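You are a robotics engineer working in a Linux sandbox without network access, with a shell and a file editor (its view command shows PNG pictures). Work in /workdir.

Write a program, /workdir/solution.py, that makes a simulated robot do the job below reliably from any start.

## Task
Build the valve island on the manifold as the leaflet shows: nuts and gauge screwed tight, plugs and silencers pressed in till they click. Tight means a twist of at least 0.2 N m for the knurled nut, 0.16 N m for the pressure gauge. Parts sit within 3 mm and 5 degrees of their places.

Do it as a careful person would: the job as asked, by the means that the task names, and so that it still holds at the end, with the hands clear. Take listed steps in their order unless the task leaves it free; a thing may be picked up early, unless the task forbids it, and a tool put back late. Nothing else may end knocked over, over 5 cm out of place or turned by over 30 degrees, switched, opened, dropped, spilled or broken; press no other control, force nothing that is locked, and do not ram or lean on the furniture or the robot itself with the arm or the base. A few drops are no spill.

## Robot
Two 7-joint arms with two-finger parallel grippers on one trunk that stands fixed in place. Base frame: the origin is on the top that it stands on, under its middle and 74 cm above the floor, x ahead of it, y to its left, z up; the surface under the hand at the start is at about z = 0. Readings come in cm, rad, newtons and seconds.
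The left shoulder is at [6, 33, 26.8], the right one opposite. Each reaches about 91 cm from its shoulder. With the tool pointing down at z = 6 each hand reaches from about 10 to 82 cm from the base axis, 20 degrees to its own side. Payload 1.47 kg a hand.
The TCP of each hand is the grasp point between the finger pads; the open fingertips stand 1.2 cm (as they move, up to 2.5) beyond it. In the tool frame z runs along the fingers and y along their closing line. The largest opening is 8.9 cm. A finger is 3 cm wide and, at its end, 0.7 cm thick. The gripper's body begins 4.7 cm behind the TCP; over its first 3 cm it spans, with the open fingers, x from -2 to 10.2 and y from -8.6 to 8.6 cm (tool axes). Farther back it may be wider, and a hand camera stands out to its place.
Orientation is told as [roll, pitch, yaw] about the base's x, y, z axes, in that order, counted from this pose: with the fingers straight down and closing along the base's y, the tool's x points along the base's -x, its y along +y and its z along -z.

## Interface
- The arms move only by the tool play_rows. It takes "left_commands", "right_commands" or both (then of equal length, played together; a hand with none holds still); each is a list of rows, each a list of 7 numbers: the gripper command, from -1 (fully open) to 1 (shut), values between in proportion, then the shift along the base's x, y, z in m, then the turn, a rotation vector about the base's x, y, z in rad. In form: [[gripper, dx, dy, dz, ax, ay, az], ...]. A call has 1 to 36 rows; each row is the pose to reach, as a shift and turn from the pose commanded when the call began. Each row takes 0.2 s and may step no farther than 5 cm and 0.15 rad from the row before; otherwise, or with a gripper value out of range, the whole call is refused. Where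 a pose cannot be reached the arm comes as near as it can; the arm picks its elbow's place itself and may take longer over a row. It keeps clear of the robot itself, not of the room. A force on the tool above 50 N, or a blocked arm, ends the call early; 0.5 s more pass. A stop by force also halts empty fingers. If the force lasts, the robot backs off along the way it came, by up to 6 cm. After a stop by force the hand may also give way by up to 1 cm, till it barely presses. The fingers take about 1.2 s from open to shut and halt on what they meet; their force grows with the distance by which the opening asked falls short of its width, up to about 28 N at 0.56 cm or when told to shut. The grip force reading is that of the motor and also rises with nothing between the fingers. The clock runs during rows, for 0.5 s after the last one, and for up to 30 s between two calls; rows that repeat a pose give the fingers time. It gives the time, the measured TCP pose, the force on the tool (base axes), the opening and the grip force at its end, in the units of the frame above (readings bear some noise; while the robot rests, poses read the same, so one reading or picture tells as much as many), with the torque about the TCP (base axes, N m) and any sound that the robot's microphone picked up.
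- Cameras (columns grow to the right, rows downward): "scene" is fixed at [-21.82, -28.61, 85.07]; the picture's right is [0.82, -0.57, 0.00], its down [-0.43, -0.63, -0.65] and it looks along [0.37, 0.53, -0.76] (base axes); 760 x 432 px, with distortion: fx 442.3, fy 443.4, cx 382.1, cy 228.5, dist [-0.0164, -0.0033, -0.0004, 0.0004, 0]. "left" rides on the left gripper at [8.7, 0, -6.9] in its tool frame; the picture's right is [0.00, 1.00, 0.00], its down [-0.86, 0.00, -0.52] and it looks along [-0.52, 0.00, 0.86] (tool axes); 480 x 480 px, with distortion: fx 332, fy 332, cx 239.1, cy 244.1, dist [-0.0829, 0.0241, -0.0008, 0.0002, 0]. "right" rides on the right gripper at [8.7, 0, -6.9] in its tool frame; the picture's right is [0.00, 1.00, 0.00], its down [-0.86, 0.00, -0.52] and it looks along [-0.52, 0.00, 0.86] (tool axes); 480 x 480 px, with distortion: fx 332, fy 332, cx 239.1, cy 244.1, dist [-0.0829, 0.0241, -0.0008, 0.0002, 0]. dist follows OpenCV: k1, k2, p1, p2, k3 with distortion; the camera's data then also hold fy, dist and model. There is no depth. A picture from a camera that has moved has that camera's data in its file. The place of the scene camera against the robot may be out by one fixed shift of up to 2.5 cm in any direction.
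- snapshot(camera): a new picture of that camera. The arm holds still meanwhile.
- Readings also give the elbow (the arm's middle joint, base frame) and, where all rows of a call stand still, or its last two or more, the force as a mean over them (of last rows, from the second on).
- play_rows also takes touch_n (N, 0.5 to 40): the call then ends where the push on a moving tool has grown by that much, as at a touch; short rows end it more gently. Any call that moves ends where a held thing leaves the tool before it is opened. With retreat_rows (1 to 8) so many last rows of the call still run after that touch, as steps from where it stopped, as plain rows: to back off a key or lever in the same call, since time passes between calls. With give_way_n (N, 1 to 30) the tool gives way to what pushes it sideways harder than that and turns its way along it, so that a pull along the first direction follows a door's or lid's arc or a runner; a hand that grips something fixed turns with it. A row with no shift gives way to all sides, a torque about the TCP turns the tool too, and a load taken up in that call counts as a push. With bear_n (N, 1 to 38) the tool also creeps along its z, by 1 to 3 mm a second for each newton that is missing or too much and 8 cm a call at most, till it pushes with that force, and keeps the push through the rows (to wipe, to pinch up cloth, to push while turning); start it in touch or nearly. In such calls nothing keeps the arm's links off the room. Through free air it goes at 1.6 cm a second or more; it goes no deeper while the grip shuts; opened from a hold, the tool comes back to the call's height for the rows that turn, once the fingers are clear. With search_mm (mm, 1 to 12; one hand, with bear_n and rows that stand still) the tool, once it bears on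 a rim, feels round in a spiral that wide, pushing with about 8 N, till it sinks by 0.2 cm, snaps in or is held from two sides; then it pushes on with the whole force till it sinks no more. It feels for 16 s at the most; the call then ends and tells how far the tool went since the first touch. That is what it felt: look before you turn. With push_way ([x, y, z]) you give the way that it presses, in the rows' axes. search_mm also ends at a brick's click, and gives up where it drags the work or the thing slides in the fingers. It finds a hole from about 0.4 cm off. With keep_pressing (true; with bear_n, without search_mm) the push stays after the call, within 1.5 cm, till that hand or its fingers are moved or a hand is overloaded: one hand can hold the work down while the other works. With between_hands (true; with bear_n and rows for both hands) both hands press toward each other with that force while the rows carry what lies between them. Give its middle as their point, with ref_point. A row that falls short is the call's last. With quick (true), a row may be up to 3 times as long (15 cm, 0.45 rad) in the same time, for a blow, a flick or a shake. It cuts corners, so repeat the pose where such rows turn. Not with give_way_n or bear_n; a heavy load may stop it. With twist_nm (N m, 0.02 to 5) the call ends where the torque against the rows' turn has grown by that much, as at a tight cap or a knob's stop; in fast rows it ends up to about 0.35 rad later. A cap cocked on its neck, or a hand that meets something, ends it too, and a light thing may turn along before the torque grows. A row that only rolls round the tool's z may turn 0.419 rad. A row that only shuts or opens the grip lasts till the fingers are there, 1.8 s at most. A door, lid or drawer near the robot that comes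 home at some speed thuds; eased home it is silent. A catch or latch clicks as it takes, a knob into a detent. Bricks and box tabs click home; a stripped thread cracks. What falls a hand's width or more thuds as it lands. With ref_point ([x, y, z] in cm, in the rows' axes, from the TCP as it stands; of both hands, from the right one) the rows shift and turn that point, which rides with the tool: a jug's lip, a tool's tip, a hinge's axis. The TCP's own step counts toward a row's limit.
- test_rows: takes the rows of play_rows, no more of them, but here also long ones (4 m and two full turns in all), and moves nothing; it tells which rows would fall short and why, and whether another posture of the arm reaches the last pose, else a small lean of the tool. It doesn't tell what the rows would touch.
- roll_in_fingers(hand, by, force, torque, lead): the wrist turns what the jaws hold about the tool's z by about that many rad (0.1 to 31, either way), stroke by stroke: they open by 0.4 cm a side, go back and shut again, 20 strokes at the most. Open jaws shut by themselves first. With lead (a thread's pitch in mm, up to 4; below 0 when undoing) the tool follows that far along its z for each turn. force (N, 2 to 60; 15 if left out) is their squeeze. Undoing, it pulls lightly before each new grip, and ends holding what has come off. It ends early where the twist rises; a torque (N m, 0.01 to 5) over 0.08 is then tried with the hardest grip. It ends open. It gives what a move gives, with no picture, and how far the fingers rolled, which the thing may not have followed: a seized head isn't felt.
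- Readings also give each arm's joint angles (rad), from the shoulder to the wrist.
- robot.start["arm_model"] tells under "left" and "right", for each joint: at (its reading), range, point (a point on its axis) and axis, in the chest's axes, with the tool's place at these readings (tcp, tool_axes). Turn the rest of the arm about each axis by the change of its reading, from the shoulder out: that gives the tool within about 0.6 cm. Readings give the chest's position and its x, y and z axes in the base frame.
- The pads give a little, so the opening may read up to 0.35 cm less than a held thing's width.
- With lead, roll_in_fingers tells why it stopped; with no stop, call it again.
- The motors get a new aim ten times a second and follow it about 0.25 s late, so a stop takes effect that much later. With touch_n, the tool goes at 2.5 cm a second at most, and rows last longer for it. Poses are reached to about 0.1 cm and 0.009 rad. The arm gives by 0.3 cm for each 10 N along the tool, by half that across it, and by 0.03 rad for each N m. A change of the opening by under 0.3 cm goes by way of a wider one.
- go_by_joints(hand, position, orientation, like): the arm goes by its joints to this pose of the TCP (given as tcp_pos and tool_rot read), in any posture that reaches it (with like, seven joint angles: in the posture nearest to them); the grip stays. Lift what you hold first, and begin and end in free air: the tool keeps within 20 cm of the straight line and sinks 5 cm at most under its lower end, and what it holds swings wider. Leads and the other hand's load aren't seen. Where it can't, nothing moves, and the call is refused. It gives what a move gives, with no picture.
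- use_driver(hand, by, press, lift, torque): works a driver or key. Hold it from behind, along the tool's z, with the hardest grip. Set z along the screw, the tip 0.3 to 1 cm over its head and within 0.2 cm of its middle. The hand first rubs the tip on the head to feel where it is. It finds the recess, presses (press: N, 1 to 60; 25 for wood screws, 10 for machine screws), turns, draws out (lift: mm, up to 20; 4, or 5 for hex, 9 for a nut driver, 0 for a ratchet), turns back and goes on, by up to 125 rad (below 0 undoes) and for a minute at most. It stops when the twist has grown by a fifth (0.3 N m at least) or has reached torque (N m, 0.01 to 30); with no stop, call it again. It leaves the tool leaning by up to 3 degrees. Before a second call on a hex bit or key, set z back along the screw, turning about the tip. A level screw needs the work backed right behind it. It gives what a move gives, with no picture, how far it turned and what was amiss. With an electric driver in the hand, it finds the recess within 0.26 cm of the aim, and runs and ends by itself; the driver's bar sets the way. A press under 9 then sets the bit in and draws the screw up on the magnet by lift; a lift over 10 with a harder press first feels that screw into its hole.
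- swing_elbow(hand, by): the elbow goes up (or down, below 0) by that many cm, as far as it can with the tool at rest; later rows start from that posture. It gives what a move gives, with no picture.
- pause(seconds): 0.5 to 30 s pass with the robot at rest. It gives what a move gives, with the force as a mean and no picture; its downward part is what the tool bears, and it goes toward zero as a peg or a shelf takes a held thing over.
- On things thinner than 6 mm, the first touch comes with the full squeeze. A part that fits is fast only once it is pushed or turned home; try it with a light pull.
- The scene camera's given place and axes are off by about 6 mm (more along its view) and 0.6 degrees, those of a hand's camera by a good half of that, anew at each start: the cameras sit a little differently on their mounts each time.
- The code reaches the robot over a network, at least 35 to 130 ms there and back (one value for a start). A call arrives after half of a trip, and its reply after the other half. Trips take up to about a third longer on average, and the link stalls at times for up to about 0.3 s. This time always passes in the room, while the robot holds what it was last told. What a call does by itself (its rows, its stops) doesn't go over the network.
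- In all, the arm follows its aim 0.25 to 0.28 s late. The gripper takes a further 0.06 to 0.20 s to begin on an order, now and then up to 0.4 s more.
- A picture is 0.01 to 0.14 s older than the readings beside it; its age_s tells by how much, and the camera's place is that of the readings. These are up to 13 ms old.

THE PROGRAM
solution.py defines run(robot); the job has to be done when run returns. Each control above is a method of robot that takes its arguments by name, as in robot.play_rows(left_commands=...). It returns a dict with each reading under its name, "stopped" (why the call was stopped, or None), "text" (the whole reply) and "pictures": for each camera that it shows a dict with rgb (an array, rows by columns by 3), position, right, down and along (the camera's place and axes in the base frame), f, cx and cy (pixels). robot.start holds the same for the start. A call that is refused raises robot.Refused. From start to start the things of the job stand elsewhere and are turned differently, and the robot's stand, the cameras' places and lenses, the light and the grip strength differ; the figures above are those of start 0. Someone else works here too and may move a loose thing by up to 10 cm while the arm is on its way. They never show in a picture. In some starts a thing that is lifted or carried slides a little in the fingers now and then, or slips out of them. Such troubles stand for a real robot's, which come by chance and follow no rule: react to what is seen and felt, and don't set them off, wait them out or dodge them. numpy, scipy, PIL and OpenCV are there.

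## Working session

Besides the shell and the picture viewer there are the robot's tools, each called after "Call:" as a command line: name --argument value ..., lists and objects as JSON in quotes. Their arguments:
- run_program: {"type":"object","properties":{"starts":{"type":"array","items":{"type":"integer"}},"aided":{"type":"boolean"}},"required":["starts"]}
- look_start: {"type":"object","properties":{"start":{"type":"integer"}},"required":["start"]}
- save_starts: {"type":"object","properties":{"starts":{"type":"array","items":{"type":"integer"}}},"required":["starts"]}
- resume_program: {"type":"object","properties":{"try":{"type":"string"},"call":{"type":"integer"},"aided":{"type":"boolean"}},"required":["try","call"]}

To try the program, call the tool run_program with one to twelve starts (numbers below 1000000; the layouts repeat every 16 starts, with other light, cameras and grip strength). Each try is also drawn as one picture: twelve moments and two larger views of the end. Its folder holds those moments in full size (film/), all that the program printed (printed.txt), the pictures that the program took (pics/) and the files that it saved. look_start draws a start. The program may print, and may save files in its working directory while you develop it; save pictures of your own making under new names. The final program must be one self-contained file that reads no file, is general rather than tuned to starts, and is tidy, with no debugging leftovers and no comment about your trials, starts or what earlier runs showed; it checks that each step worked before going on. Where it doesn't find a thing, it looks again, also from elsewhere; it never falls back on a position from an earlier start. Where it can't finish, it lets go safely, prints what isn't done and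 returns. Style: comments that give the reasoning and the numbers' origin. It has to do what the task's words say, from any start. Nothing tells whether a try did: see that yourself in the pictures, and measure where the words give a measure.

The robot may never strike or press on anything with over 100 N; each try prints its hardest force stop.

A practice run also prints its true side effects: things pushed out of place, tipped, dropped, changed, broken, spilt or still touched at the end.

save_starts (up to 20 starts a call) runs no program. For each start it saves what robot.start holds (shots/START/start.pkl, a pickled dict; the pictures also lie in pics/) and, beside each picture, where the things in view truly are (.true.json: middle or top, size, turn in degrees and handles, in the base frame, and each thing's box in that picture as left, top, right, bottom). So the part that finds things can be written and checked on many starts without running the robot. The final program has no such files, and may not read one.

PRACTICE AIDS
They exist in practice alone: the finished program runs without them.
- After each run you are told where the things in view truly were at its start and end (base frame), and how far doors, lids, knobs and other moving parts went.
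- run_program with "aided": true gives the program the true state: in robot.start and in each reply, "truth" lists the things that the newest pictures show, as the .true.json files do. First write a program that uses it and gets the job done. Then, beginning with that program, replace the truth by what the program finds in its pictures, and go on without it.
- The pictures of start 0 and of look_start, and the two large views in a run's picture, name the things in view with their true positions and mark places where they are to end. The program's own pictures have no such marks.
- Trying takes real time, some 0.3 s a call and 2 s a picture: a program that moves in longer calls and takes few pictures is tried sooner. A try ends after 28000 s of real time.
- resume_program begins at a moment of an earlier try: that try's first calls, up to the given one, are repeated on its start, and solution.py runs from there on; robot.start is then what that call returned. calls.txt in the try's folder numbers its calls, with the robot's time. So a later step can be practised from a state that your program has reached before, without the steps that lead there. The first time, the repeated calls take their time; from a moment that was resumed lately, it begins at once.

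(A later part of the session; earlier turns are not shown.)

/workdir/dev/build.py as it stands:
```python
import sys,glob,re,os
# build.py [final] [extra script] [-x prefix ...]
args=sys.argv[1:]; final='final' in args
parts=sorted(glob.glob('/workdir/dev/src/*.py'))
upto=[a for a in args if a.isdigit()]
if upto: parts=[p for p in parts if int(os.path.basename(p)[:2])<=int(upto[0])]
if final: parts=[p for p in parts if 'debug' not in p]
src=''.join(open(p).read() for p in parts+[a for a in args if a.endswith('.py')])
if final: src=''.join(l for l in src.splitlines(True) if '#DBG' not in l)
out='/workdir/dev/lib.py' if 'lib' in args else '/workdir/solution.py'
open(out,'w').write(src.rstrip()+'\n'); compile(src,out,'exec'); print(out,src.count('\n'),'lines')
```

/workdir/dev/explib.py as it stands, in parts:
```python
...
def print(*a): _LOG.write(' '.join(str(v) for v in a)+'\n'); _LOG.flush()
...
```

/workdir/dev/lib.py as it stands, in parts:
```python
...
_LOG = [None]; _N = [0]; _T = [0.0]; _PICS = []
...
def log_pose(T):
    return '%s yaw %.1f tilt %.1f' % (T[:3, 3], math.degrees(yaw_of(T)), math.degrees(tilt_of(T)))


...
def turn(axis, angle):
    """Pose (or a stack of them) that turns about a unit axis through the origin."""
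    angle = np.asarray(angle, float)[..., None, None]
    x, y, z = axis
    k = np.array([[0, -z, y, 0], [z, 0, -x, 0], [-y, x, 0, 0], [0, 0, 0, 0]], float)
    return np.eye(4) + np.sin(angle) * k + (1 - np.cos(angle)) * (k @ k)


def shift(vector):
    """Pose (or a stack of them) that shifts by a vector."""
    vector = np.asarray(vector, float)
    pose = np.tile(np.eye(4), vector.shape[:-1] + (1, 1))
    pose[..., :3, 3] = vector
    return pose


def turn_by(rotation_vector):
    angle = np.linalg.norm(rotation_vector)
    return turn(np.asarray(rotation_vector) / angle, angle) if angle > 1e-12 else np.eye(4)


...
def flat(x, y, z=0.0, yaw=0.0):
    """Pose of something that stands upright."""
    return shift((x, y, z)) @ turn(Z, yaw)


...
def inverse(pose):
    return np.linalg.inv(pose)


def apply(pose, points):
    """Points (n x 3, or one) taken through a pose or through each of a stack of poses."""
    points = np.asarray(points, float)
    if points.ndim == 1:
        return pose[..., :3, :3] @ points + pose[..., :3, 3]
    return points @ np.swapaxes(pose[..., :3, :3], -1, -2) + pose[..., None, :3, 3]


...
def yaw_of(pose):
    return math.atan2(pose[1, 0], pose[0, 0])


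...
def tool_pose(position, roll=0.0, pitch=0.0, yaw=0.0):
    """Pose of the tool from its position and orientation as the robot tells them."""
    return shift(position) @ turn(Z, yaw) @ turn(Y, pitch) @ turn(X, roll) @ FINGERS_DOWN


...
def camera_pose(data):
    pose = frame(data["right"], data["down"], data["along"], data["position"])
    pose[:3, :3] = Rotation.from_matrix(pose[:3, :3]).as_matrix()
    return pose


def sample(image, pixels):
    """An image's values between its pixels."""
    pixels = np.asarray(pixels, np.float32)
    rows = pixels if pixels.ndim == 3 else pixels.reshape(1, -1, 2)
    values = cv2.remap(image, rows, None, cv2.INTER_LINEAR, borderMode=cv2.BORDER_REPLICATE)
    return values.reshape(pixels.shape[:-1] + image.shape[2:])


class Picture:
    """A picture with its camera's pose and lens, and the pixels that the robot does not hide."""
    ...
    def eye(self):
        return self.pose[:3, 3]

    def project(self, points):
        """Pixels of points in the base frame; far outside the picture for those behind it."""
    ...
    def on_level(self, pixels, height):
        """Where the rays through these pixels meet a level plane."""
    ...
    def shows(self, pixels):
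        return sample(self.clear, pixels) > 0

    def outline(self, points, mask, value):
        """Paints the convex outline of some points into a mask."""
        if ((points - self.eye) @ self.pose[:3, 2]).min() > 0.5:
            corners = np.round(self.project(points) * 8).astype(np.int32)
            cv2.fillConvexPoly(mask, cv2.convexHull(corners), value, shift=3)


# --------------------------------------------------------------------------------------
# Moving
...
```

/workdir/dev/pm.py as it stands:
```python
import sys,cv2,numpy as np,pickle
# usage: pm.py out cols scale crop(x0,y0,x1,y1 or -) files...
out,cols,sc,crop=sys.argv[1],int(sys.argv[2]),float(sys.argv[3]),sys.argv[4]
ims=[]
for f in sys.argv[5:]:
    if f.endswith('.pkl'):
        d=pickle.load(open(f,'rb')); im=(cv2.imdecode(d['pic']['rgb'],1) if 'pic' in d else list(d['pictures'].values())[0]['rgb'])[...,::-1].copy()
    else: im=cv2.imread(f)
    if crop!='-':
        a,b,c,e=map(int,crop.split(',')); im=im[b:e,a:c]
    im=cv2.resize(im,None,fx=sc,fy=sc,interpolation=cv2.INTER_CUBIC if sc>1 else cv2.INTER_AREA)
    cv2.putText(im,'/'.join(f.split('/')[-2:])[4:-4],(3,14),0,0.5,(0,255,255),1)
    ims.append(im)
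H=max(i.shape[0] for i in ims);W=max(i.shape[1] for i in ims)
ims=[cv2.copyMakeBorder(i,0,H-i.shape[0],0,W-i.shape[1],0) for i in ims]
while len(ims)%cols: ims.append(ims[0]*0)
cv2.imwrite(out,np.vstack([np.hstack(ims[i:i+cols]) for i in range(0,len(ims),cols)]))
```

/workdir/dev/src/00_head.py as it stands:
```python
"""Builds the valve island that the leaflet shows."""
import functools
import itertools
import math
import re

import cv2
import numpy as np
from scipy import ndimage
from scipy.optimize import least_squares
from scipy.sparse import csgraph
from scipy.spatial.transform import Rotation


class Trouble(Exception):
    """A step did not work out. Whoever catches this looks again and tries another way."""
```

View /tmp/a.png

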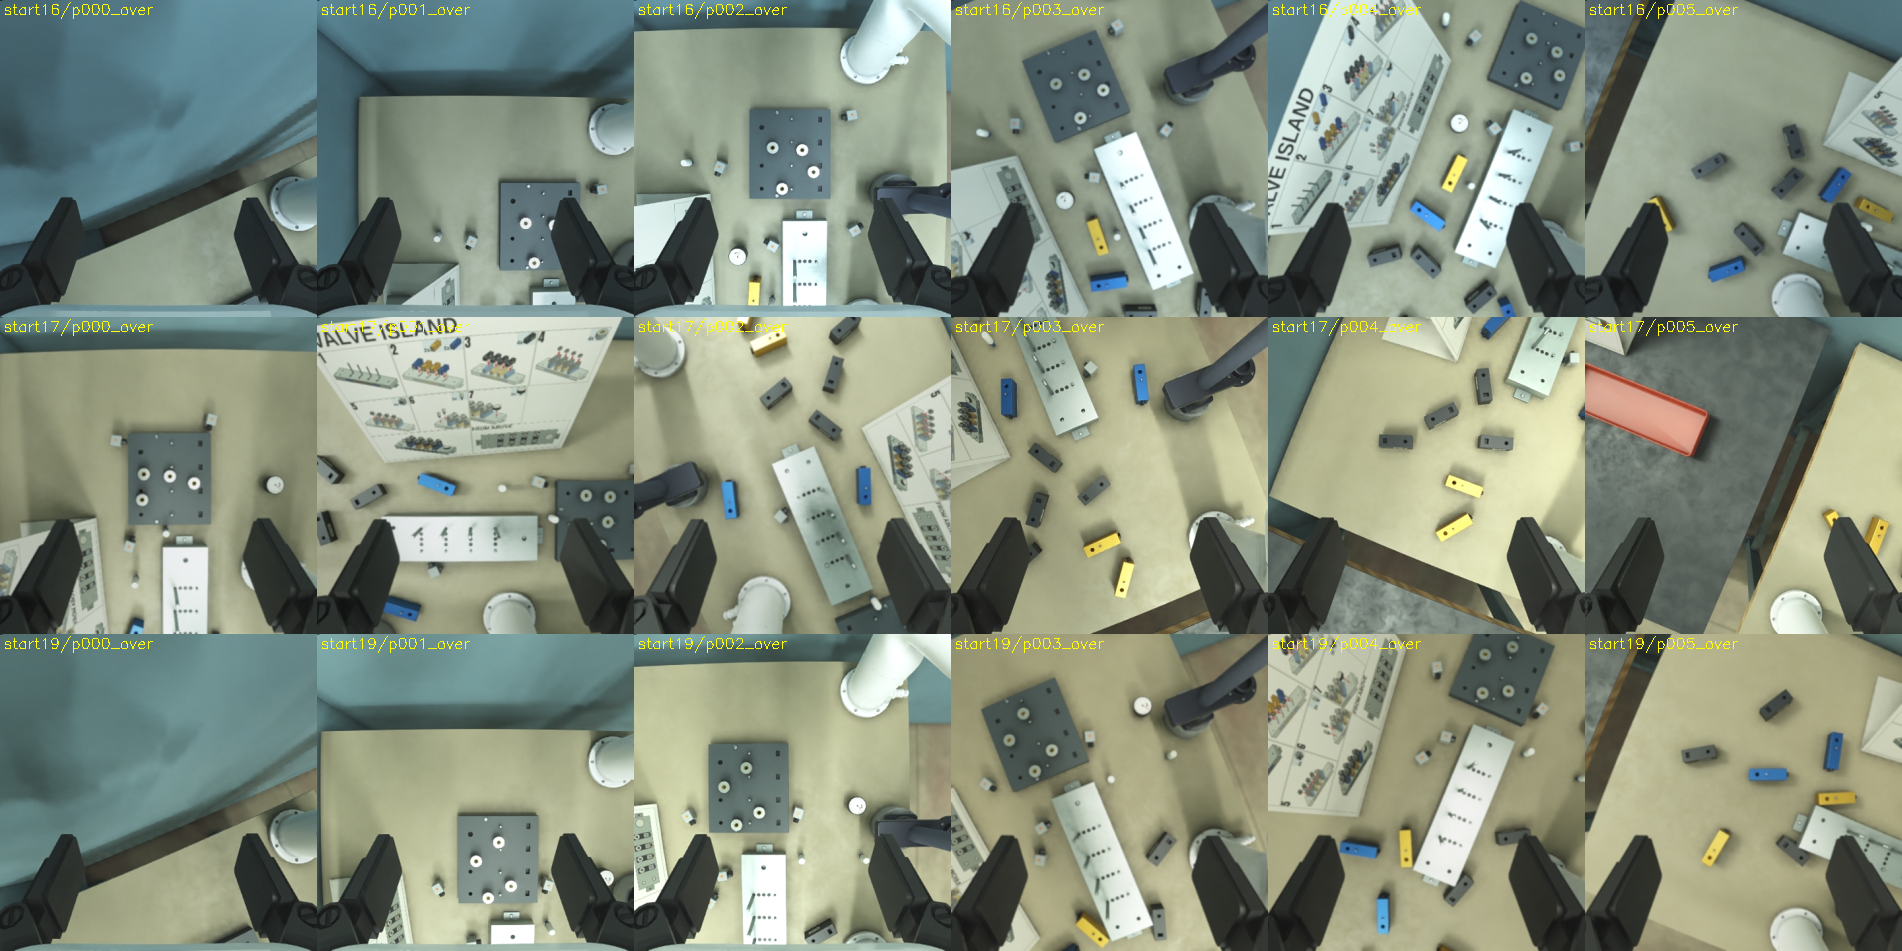

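```bash
cd /workdir; python dev/pm.py /tmp/a.png 6 0.66 - runs/015_start{18,20,21,22,23,24,25,26,27}/p00[13]*.pkl
```

```text
(no output)
```

View /tmp/a.png

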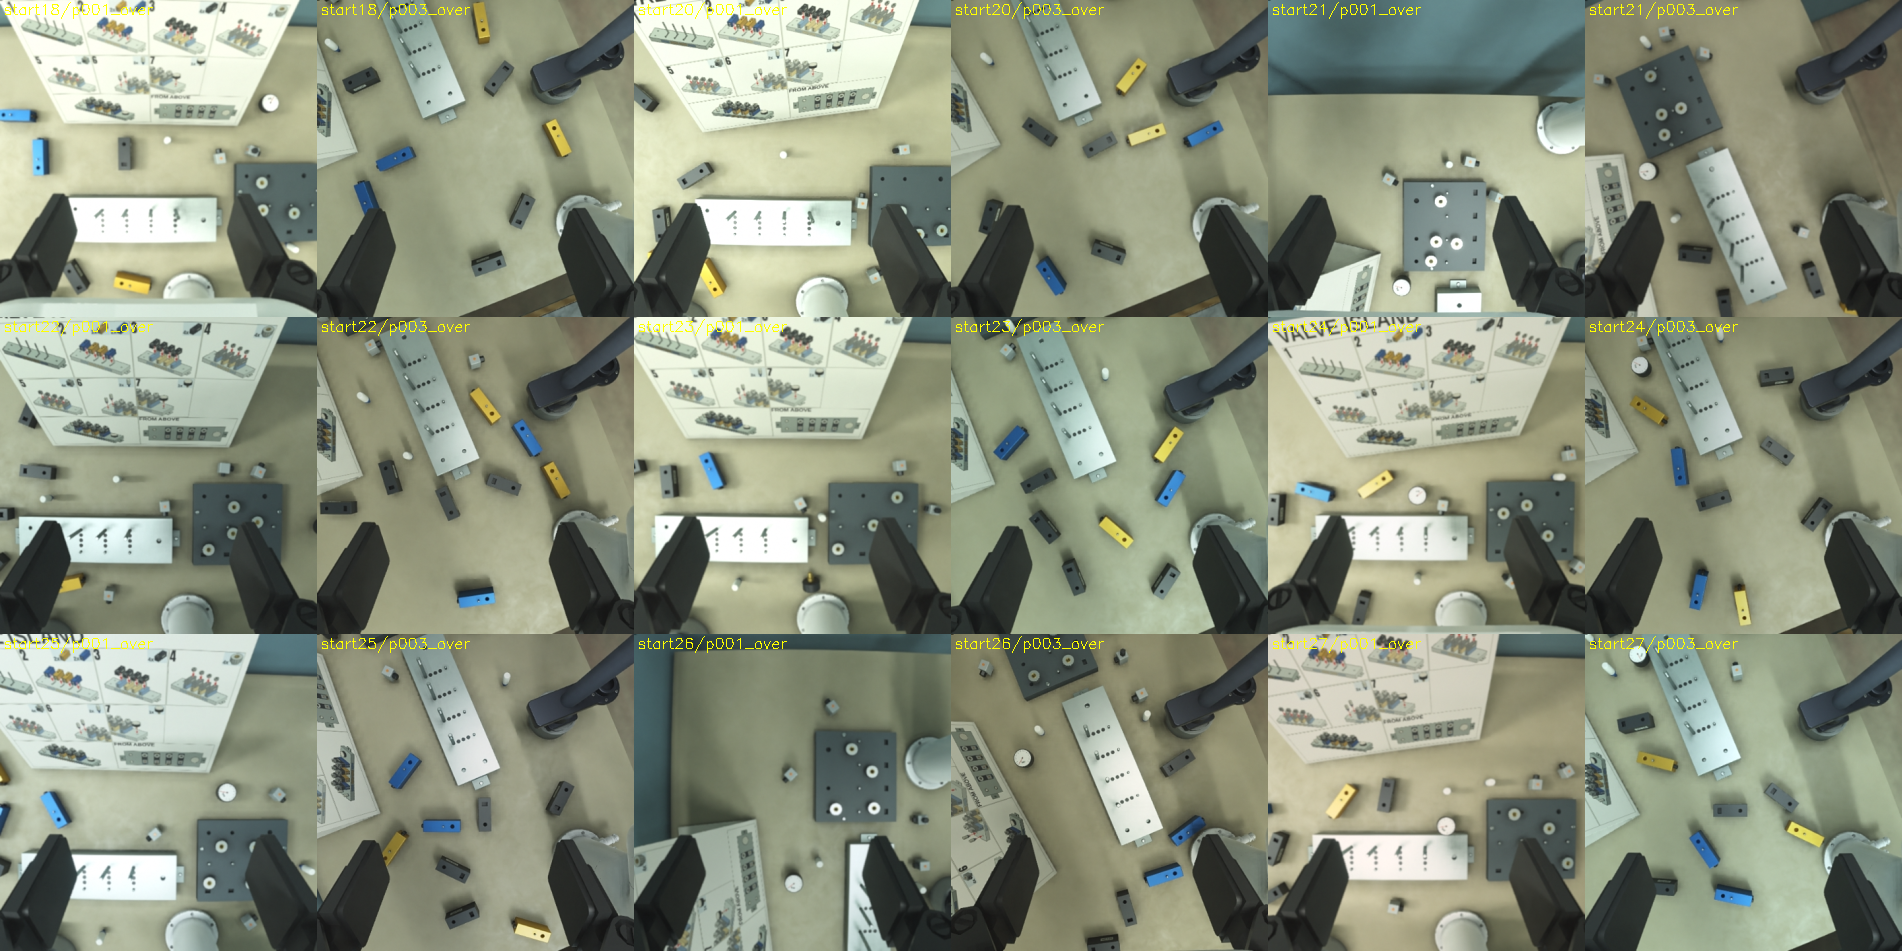

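```bash
cd /workdir; cat >> dev/src/30_picture.py <<'EOF'
    def level_view(self, low, high, height, step):
        """Pixels that show a grid (x down, y across) on a level plane, and the grid's points."""
        x, y = np.meshgrid(*(np.arange(a, b, step) for a, b in zip(low, high)), indexing="ij")
        points = np.stack([x, y, np.full_like(x, height)], -1).astype(np.float32)
        return self.project(points), points


EOF
python - <<'EOF'
p='/workdir/dev/src/30_picture.py'; s=open(p).read()
s=s.replace("value, shift=3)\n\n\n    def level_view","value, shift=3)\n\n    def level_view")
open(p,'w').write(s)
p='/workdir/dev/src/00_head.py'; s=open(p).read()
s=s.replace("from scipy.spatial.transform","from scipy.spatial import cKDTree\nfrom scipy.spatial.transform")
open(p,'w').write(s)
EOF
cat > dev/src/36_manifold.py <<'EOF'
# --------------------------------------------------------------------------------------
# Finding the manifold, which also serves to calibrate the hand cameras
# --------------------------------------------------------------------------------------
HOLES = np.array([(x, y, MANIFOLD_TOP) for x, y in PORTS + SILENCER_HOLES + [GAUGE_HOLE]])


def dark_spots(picture):
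    """Middles of the round dark spots, as wide as a port, at the height of the manifold's top."""
    above = picture.eye[2] - MANIFOLD_TOP
    step = above / 560  # somewhat finer than the picture's own pixels
    middle = picture.on_level(picture.centre, MANIFOLD_TOP)[:2]
    pixels, points = picture.level_view(middle - 0.8 * above, middle + 0.8 * above, MANIFOLD_TOP, step)
    grey = cv2.GaussianBlur(sample(picture.rgb, pixels).mean(2, dtype=np.float32), (0, 0), 1.2)
    disc = cv2.getStructuringElement(cv2.MORPH_ELLIPSE, (int(1.4 / step) | 1,) * 2)
    darkness = 1 - grey / np.maximum(cv2.morphologyEx(grey, cv2.MORPH_CLOSE, disc), 10)
    darkest = cv2.dilate(darkness, disc)
    spots = ((darkness > 0.6 * darkest) & (darkest > 0.25)).astype(np.uint8)
    _, labels, stats, _ = cv2.connectedComponentsWithStats(spots)
    shown, found = picture.shows(pixels), []
    for label, (left, top, width, height, area) in enumerate(stats):
        if 0.15 < area * step ** 2 < 1.3:
            window = np.s_[max(top - 2, 0):top + height + 2, max(left - 2, 0):left + width + 2]
            inside = points[window][labels[window] == label].astype(float)
            narrow, wide = np.sqrt(np.linalg.eigvalsh(np.cov(inside[:, :2].T)))
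            full = area * step ** 2 > 0.96 * 4 * math.pi * narrow * wide  # as full as an ellipse
            if wide < 1.15 * narrow + 0.003 * above / 10 and full and shown[window].all():
                found.append(inside.mean(0))
    return np.array(found).reshape(-1, 3)


def find_holes(picture):
    """The manifold's pose, its holes that the picture shows and their pixels; or None."""
    spots = dark_spots(picture)
    if len(spots) < 6:
        return None
    tree, best = cKDTree(spots), (0, None, None, None)
    apart = np.linalg.norm(spots[:, None] - spots, axis=-1)
    for a, b in np.argwhere(np.abs(apart - (STATIONS[0] - STATIONS[1])) < 0.3):
        along = spots[a] - spots[b]
        for x, y in PORTS[:9]:  # if a is this port, b is the same one of the next station
            pose = flat(*spots[a, :2], 0, math.atan2(-along[0], along[1])) @ shift((-x, -y, 0))
            for limit in (0.55, 0.3):
                off, nearest = tree.query(apply(pose, HOLES))
                near = off < limit
                if near.sum() < max(6, best[0] - 1):
                    break
                pose = flat_fit(HOLES[near], spots[nearest[near]])
            else:
                # Only the holes at the ends tell one row of ports, or one end, from another.
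                score = near.sum() + near[len(PORTS):].sum()
                if score > best[0] and near[len(PORTS):].any():
                    best = (score, pose, HOLES[near], picture.project(spots[nearest[near]]))
    return best[1:] if best[0] >= 9 else None


def flat_fit(own, seen):
    """The upright pose that takes some points nearest to where they were seen."""
    a, b = ((points - points.mean(0)) @ (1, 1j, 0) for points in (own, seen))
    spin = turn(Z, np.angle(np.vdot(a, b)))
    return shift(seen.mean(0) - apply(spin, own.mean(0))) @ spin


def calibrate(manifold, mounts, sightings):
    """Fits the manifold's pose and the cameras' mounts to (hand's name, picture, holes, pixels).

    The tool's readings are exact but the cameras sit some mm off, so pictures from differently
    turned hands only agree with the right mounts. Returns both, and the misfit in pixels.
    """
    def unpack(values):
        changes = values[3:].reshape(-1, 6)
        return (manifold @ flat(values[0], values[1], 0, values[2]),
                {name: mount @ shift(change[:3]) @ turn_by(change[3:] / 50)
                 for (name, mount), change in zip(mounts.items(), changes)})

    def misfit(values):
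        pose, fitted = unpack(values)
        errors = [0.2 * values[3:]]  # a weak pull toward the mounts as given
        for name, picture, holes, pixels in sightings:
            picture.pose = picture.tool @ fitted[name]
            errors.append((picture.project(apply(pose, holes)) - pixels).ravel())
        return np.concatenate(errors)

    values = least_squares(misfit, np.zeros(3 + 6 * len(mounts)), loss="soft_l1", f_scale=0.3).x
    return *unpack(values), 1.48 * np.median(np.abs(misfit(values)))


EOF
cat > dev/src/33_shapes.py <<'EOF'
MANIFOLD_TOP = 2.8
STATIONS = (8.4, 2.8, -2.8, -8.4)
PORTS = [(x, y) for y in STATIONS for x in (-1.2, 0, 1.2)]
SILENCER_HOLES = [(2.6, 14.8), (-2.6, 14.8)]
GAUGE_HOLE = (0, -15.0)
EOF
cat > dev/ev.py <<'EOF'
# helpers for offline evaluation
import sys,glob,pickle,time,os; sys.path.insert(0,'/workdir/dev')
from lib import *
import lib
lib._LOG[0]=open('/tmp/ev_log.txt','w')
def load(f,mounts=None):
    d=pickle.load(open(f,'rb')); p=dict(d['pic']); p['rgb']=cv2.imdecode(p['rgb'],1); h=d['cam']
    if h=='scene': P=Picture(p,camera_pose(p))
    else:
        tool=tool_pose(d[h+'_tcp_pos'],*d[h+'_tool_rot'])
        P=Picture(p,d['pose'] if mounts is None else tool@mounts[h],tool,float(np.clip(d[h+'_opening'],0,8.9)))
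    P.d=d; P.hand=h; P.truth=d['truth']; P.f=f; return P
def save(name,ims,cols=None,scale=1):
    ims=[cv2.resize(i,None,fx=scale,fy=scale,interpolation=cv2.INTER_CUBIC if scale>1 else cv2.INTER_AREA) if scale!=1 else i for i in ims]
    ims=[np.dstack([i]*3) if i.ndim==2 else i for i in ims]; cols=cols or len(ims)
    H=max(i.shape[0] for i in ims);W=max(i.shape[1] for i in ims)
    ims=[cv2.copyMakeBorder(i,0,H-i.shape[0],0,W-i.shape[1],0) for i in ims]
    while len(ims)%cols: ims.append(ims[0]*0)
    cv2.imwrite(name,np.vstack([np.hstack(ims[i:i+cols]) for i in range(0,len(ims),cols)])[...,::-1])
EOF
python dev/build.py lib; cat > /tmp/t1.py <<'EOF'
import sys; sys.path.insert(0,'/workdir/dev')
from ev import *
out={}
for k in range(16,28):
    Ps=[load(f) for f in sorted(glob.glob('/workdir/runs/015_start%d/p*over.pkl'%k))]; t=time.time()
    S=[]; txt=[]
    for P in Ps:
        r=find_holes(P); txt.append('-' if r is None else '%d(%.1f,%.1f,%.0f)'%(len(r[1]),r[0][0,3],r[0][1,3],math.degrees(yaw_of(r[0]))))
        if r: S.append((P.hand,P,r[1],r[2])); m=r[0]
    mounts={P.hand:inverse(P.tool)@P.pose for P in Ps}
    if S:
        m,mo,e=calibrate(m,mounts,S); out[k]=(m,mo)
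        print(k,'%.1fs'%(time.time()-t),' '.join(txt),'->',log_pose(m),'%.2f'%e)
    else: print(k,'none')
pickle.dump(out,open('/tmp/cal15.pkl','wb'))
EOF
python /tmp/t1.py
```

```text
/workdir/dev/lib.py 755 lines
16 2.4s - - - 14(21.0,23.9,0) 10(18.6,24.0,180) - -> [37.46 64.3  -0.  ] yaw -122.4 tilt 0.0 9.79
17 0.7s - 8(26.1,-21.2,0) 15(26.3,-20.9,0) - - - -> [ 25.97 -20.97  -0.  ] yaw 0.2 tilt 0.0 0.09
18 0.6s - - 14(25.6,-20.3,-0) - - - -> [ 25.57 -21.12  -0.  ] yaw -0.0 tilt 0.0 0.05
19 0.7s - - - 14(31.3,24.0,-0) 11(31.1,23.9,-0) 7(31.0,24.0,-0) -> [31.21 24.12 -0.  ] yaw 0.7 tilt 0.0 0.11
20 0.6s - 8(26.1,-20.4,-0) 13(25.5,-20.7,-0) 13(25.7,-20.6,-0) - - -> [ 25.97 -21.02  -0.  ] yaw -0.1 tilt 0.0 0.10
21 0.6s - - - 14(31.2,23.7,1) 11(31.3,23.9,0) 8(31.2,24.3,0) -> [31.13 24.02 -0.  ] yaw 0.6 tilt 0.0 0.09
22 0.7s - 8(26.1,-10.3,-0) 15(25.3,-11.0,-0) 15(26.6,-11.3,0) 10(26.6,-11.0,0) - -> [ 26.03 -11.05  -0.  ] yaw -0.1 tilt 0.0 0.08
23 0.7s - 8(26.0,-10.6,-0) 13(25.7,-11.0,-0) - 10(26.0,-10.7,0) - -> [ 25.99 -10.96  -0.  ] yaw 0.2 tilt 0.0 0.08
24 0.7s - - 13(26.5,-16.1,0) - 7(25.6,-16.4,-0) - -> [ 26.25 -16.25  -0.  ] yaw 0.1 tilt 0.0 0.09
25 0.7s - - - - 10(21.6,-10.7,0) - -> [ 21.53 -10.68  -0.  ] yaw 0.2 tilt 0.0 0.05
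26 0.7s - - 14(21.6,3.9,0) - 13(20.9,4.0,0) - -> [20.98  3.84 -0.  ] yaw 0.1 tilt 0.0 0.08
27 none
```

```bash
cd /workdir; cat > /tmp/t2.py <<'EOF'
import sys; sys.path.insert(0,'/workdir/dev')
from ev import *
ims=[]
for k,n,c in [(27,2,(26,-16)),(27,3,(26,-16)),(27,1,(26,-16)),(25,2,(21.5,-11)),(25,3,(21.5,-11)),(25,1,(21.5,-11)),(16,4,(21,24)),(18,1,(26,-21)),(18,3,(26,-21))]:
    P=load('/workdir/runs/015_start%d/p%03d_over.pkl'%(k,n))
    lo=np.array(c)-(7,19); px,pts=P.level_view(lo,lo+(14,38),2.8,0.06); im=sample(P.rgb,px).copy()
    for s in dark_spots(P): cv2.circle(im,tuple(((s[:2]-lo)/0.06)[::-1].astype(int)),10,(255,0,0),1)
    ims.append(im)
save('/tmp/a.png',ims,3)
EOF
python /tmp/t2.py
```

```text
(no output)
```

View /tmp/a.png

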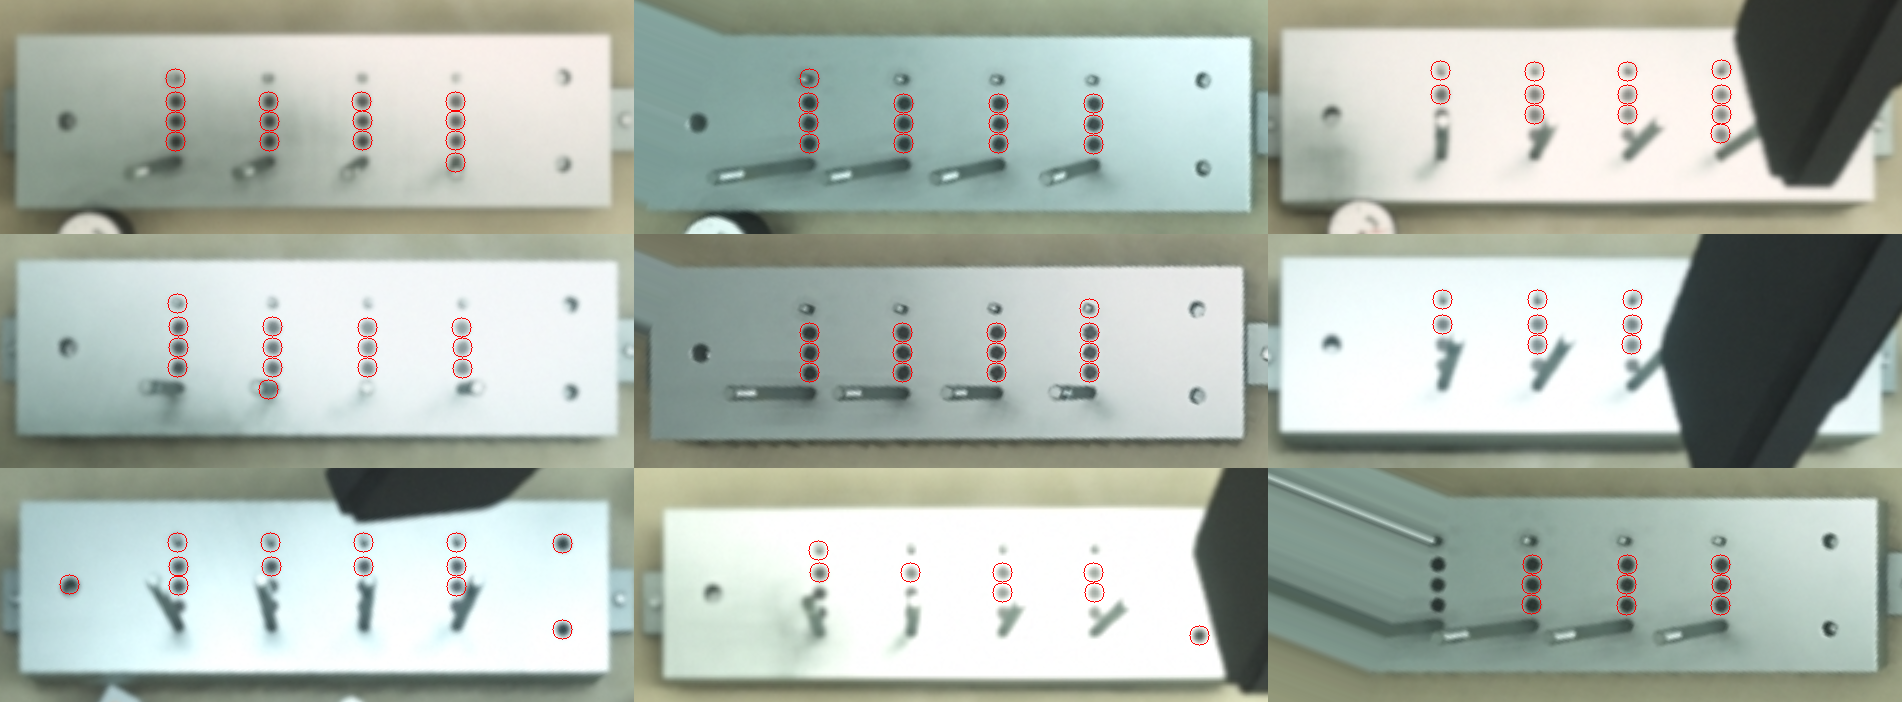

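```bash
cd /workdir; python - <<'EOF'
p='/workdir/dev/src/36_manifold.py'; s=open(p).read()
s=s.replace('''HOLES = np.array([(x, y, MANIFOLD_TOP) for x, y in PORTS + SILENCER_HOLES + [GAUGE_HOLE]])
''','''PORT_POINTS = np.array([(x, y, MANIFOLD_TOP) for x, y in PORTS])
END_HOLES = np.array([(x, y, MANIFOLD_TOP) for x, y in SILENCER_HOLES + [GAUGE_HOLE]])
''')
s=s.replace('''    """Middles of the round dark spots, as wide as a port, at the height of the manifold's top."""''','''    """Middles of the round, port-sized dark spots at the height of the manifold's top.

    Also gives a function that tells how much darker than its surroundings a point is.
    """''')
s=s.replace('''    return np.array(found).reshape(-1, 3)
''','''    darkness[~shown] = 0
    return (np.array(found).reshape(-1, 3),
            lambda at: sample(darkness, (at - points[0, 0])[:, 1::-1] / step))
''')
a=s.index("def find_holes"); b=s.index("def flat_fit")
s=s[:a]+'''def find_ports(picture):
    """The manifold's pose, those of its ports that the picture shows and their pixels; or None."""
    spots, darkness = dark_spots(picture)
    tree, best = cKDTree(spots), (0, None)
    apart = np.linalg.norm(spots[:, None] - spots, axis=-1)
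    for a, b in np.argwhere(np.abs(apart - (STATIONS[0] - STATIONS[1])) < 0.3):
        along = spots[a] - spots[b]
        for x, y in PORTS[:9]:  # if a is this port, b is the same one of the next station
            pose = flat(*spots[a, :2], 0, math.atan2(-along[0], along[1])) @ shift((-x, -y, 0))
            for limit in (0.55, 0.3):
                off, nearest = tree.query(apply(pose, PORT_POINTS))
                near = off < limit
                if near.sum() < 6:
                    break
                pose = flat_fit(PORT_POINTS[near], spots[nearest[near]])
            else:
                # Dowels and studs pass for ports, so the holes at the ends have to fix the pattern.
                ends = (darkness(apply(pose, END_HOLES)) > 0.15).sum()
                score = (darkness(apply(pose, PORT_POINTS)) > 0.15).sum() + 3 * ends
                if ends and score > best[0]:
                    best = (score, (pose, PORT_POINTS[near], picture.project(spots[nearest[near]])))
    return best[1] if best[0] >= 12 else None


'''+s[b:]
s=s.replace("picture, holes, pixels","picture, ports, pixels").replace("apply(pose, holes)","apply(pose, ports)")
open(p,'w').write(s)
EOF
python dev/build.py lib; sed -i 's/find_holes/find_ports/' /tmp/t1.py; python /tmp/t1.py
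```

```text
/workdir/dev/lib.py 760 lines
16 0.7s - - - 12(21.0,23.9,0) 6(21.1,24.0,-0) - -> [20.97 24.01 -0.  ] yaw 0.0 tilt 0.0 0.07
17 0.7s - 7(26.1,-21.2,0) 12(26.3,-20.9,0) 9(26.0,-21.3,0) - - -> [ 26.02 -20.98  -0.  ] yaw 0.1 tilt 0.0 0.06
18 0.8s - 6(26.5,-20.7,0) 12(25.7,-20.3,-0) 9(26.0,-21.3,-0) - - -> [ 25.96 -20.93  -0.  ] yaw 0.0 tilt 0.0 0.07
19 0.8s - - 9(30.6,23.1,0) 12(31.3,24.0,-0) 9(31.1,23.9,-0) - -> [31.15 23.91 -0.  ] yaw 0.1 tilt 0.0 0.09
20 0.7s - 6(26.1,-20.4,-0) 12(25.5,-20.7,-0) 12(25.7,-20.6,-0) - - -> [ 25.99 -21.04  -0.  ] yaw -0.1 tilt 0.0 0.09
21 0.9s - - 8(30.9,18.1,0) 12(31.2,23.7,1) 9(31.3,23.9,0) 6(31.2,24.3,0) -> [31.13 24.   -0.  ] yaw 0.6 tilt 0.0 0.11
22 0.8s - 7(26.1,-10.3,-0) 12(25.3,-11.0,-0) 12(26.6,-11.3,0) 8(26.6,-11.0,0) - -> [ 26.04 -11.06  -0.  ] yaw -0.2 tilt 0.0 0.05
23 0.9s - 7(26.0,-10.6,-0) 12(25.7,-11.0,-0) 12(26.4,-10.5,0) 8(26.0,-10.7,0) - -> [ 26.03 -10.97  -0.  ] yaw 0.0 tilt 0.0 0.06
24 0.9s - 7(26.4,-16.7,0) 12(26.5,-16.0,0) 12(25.7,-16.0,-0) - - -> [ 26.11 -16.02  -0.  ] yaw 0.0 tilt 0.0 0.08
25 0.8s - - 12(21.3,-10.8,-0) 12(21.6,-11.1,0) 8(21.6,-10.7,0) - -> [ 21.27 -10.93  -0.  ] yaw 0.2 tilt 0.0 0.06
26 0.9s - - 12(21.6,4.0,-0) 12(20.8,4.2,0) 10(20.9,4.0,0) - -> [21.09  3.98 -0.  ] yaw 0.2 tilt 0.0 0.07
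27 1.0s - 7(25.2,-16.1,-168) 12(26.3,-16.1,0) 12(26.4,-16.0,-0) - - -> [40.73 13.08 -0.  ] yaw 2.5 tilt 0.0 0.25
```

```bash
cd /workdir; ls runs/005_start10 runs/006_start10 runs/008_start10 runs/009_start10 runs/012_start10| tr '\n' ' ' | cut -c1-2500
```

```text
runs/005_start10: calls.txt film film.png log.txt pics printed.txt s000_man.pkl s001_man.pkl s002_man.pkl s003_man.pkl s004_man.pkl s005_man.pkl s006_man.pkl s007_man.pkl s008_man.pkl s009_valve.pkl s010_valve.pkl s011_valve.pkl s012_valve.pkl s013_coil.pkl s014_coil.pkl s015_coil.pkl s016_coil.pkl s017_man.pkl s018_man.pkl s019_man.pkl s020_man.pkl s021_man.pkl s022_man.pkl s023_man.pkl s024_man.pkl s025_man.pkl s026_plug.pkl s027_plug.pkl s028_plug.pkl s029_plug.pkl s030_gauge.pkl s031_gauge.pkl s032_gauge.pkl s033_gauge.pkl s034_sil.pkl s035_sil.pkl s036_sil.pkl s037_sil.pkl s038_nut.pkl s039_nut.pkl s040_nut.pkl s041_nut.pkl s042_hand.pkl s043_own.pkl s044_hand.pkl s045_own.pkl s046_hand.pkl s047_own.pkl s048_hand.pkl s049_hand.pkl s050_hand.pkl s051_hand.pkl s052_hand.pkl s053_hand.pkl s054_hand.pkl s055_own.pkl solution.py  runs/006_start10: calls.txt film film.png log.txt pics printed.txt s000_valve_pre.pkl s001_valve_grip.pkl s002_valve_held.pkl s003_valve_over.pkl s004_valve_on.pkl s005_valve_down.pkl s006_valve_done.pkl s007_coil_pre.pkl s008_coil_grip.pkl s009_coil_held.pkl s010_coil_over.pkl s011_coil_down.pkl s012_coil_done.pkl s013_nut_pre.pkl s014_nut_grip.pkl s015_nut_held.pkl s016_nut_over.pkl s017_nut_down.pkl s018_nut_roll.pkl s019_nut_roll.pkl s020_nut_roll.pkl solution.py  runs/008_start10: calls.txt film film.png log.txt pics printed.txt s000_plug_pre.pkl s001_plug_held.pkl s002_plug_side.pkl s003_plug_over.pkl s004_plug_over2.pkl s005_plug_in.pkl s006_plug_done.pkl s007_sil_pre.pkl s008_sil_held.pkl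 s009_sil_side.pkl s010_sil_over.pkl s011_sil_in.pkl s012_sil_done.pkl s013_gauge_pre.pkl s014_gauge_held.pkl s015_gauge_side.pkl s016_gauge_over.pkl s017_gauge_on.pkl solution.py  runs/009_start10: calls.txt film film.png log.txt pics printed.txt s000_g1.pkl s001_g2.pkl s002_g3.pkl s003_sil_done.pkl solution.py  runs/012_start10: calls.txt film film.png log.txt pics printed.txt s000_mast.pkl s001_mast.pkl s002_mast.pkl s003_mast.pkl s004_mast.pkl solution.py 
```

```bash
cd /workdir; python dev/pm.py /tmp/a.png 6 1.4 130,130,350,350 runs/005_start10/s0{09,10,11,13,14,15,26,27,28,30,31,32,34,35,36,38,39,40}*.pkl; python dev/pm.py /tmp/b.png 6 1.0 85,120,395,430 runs/006_start10/s0{02,03,09,10,15,16}*.pkl runs/008_start10/s0{01,03,08,10,14,16}*.pkl
```

```text
(no output)
```

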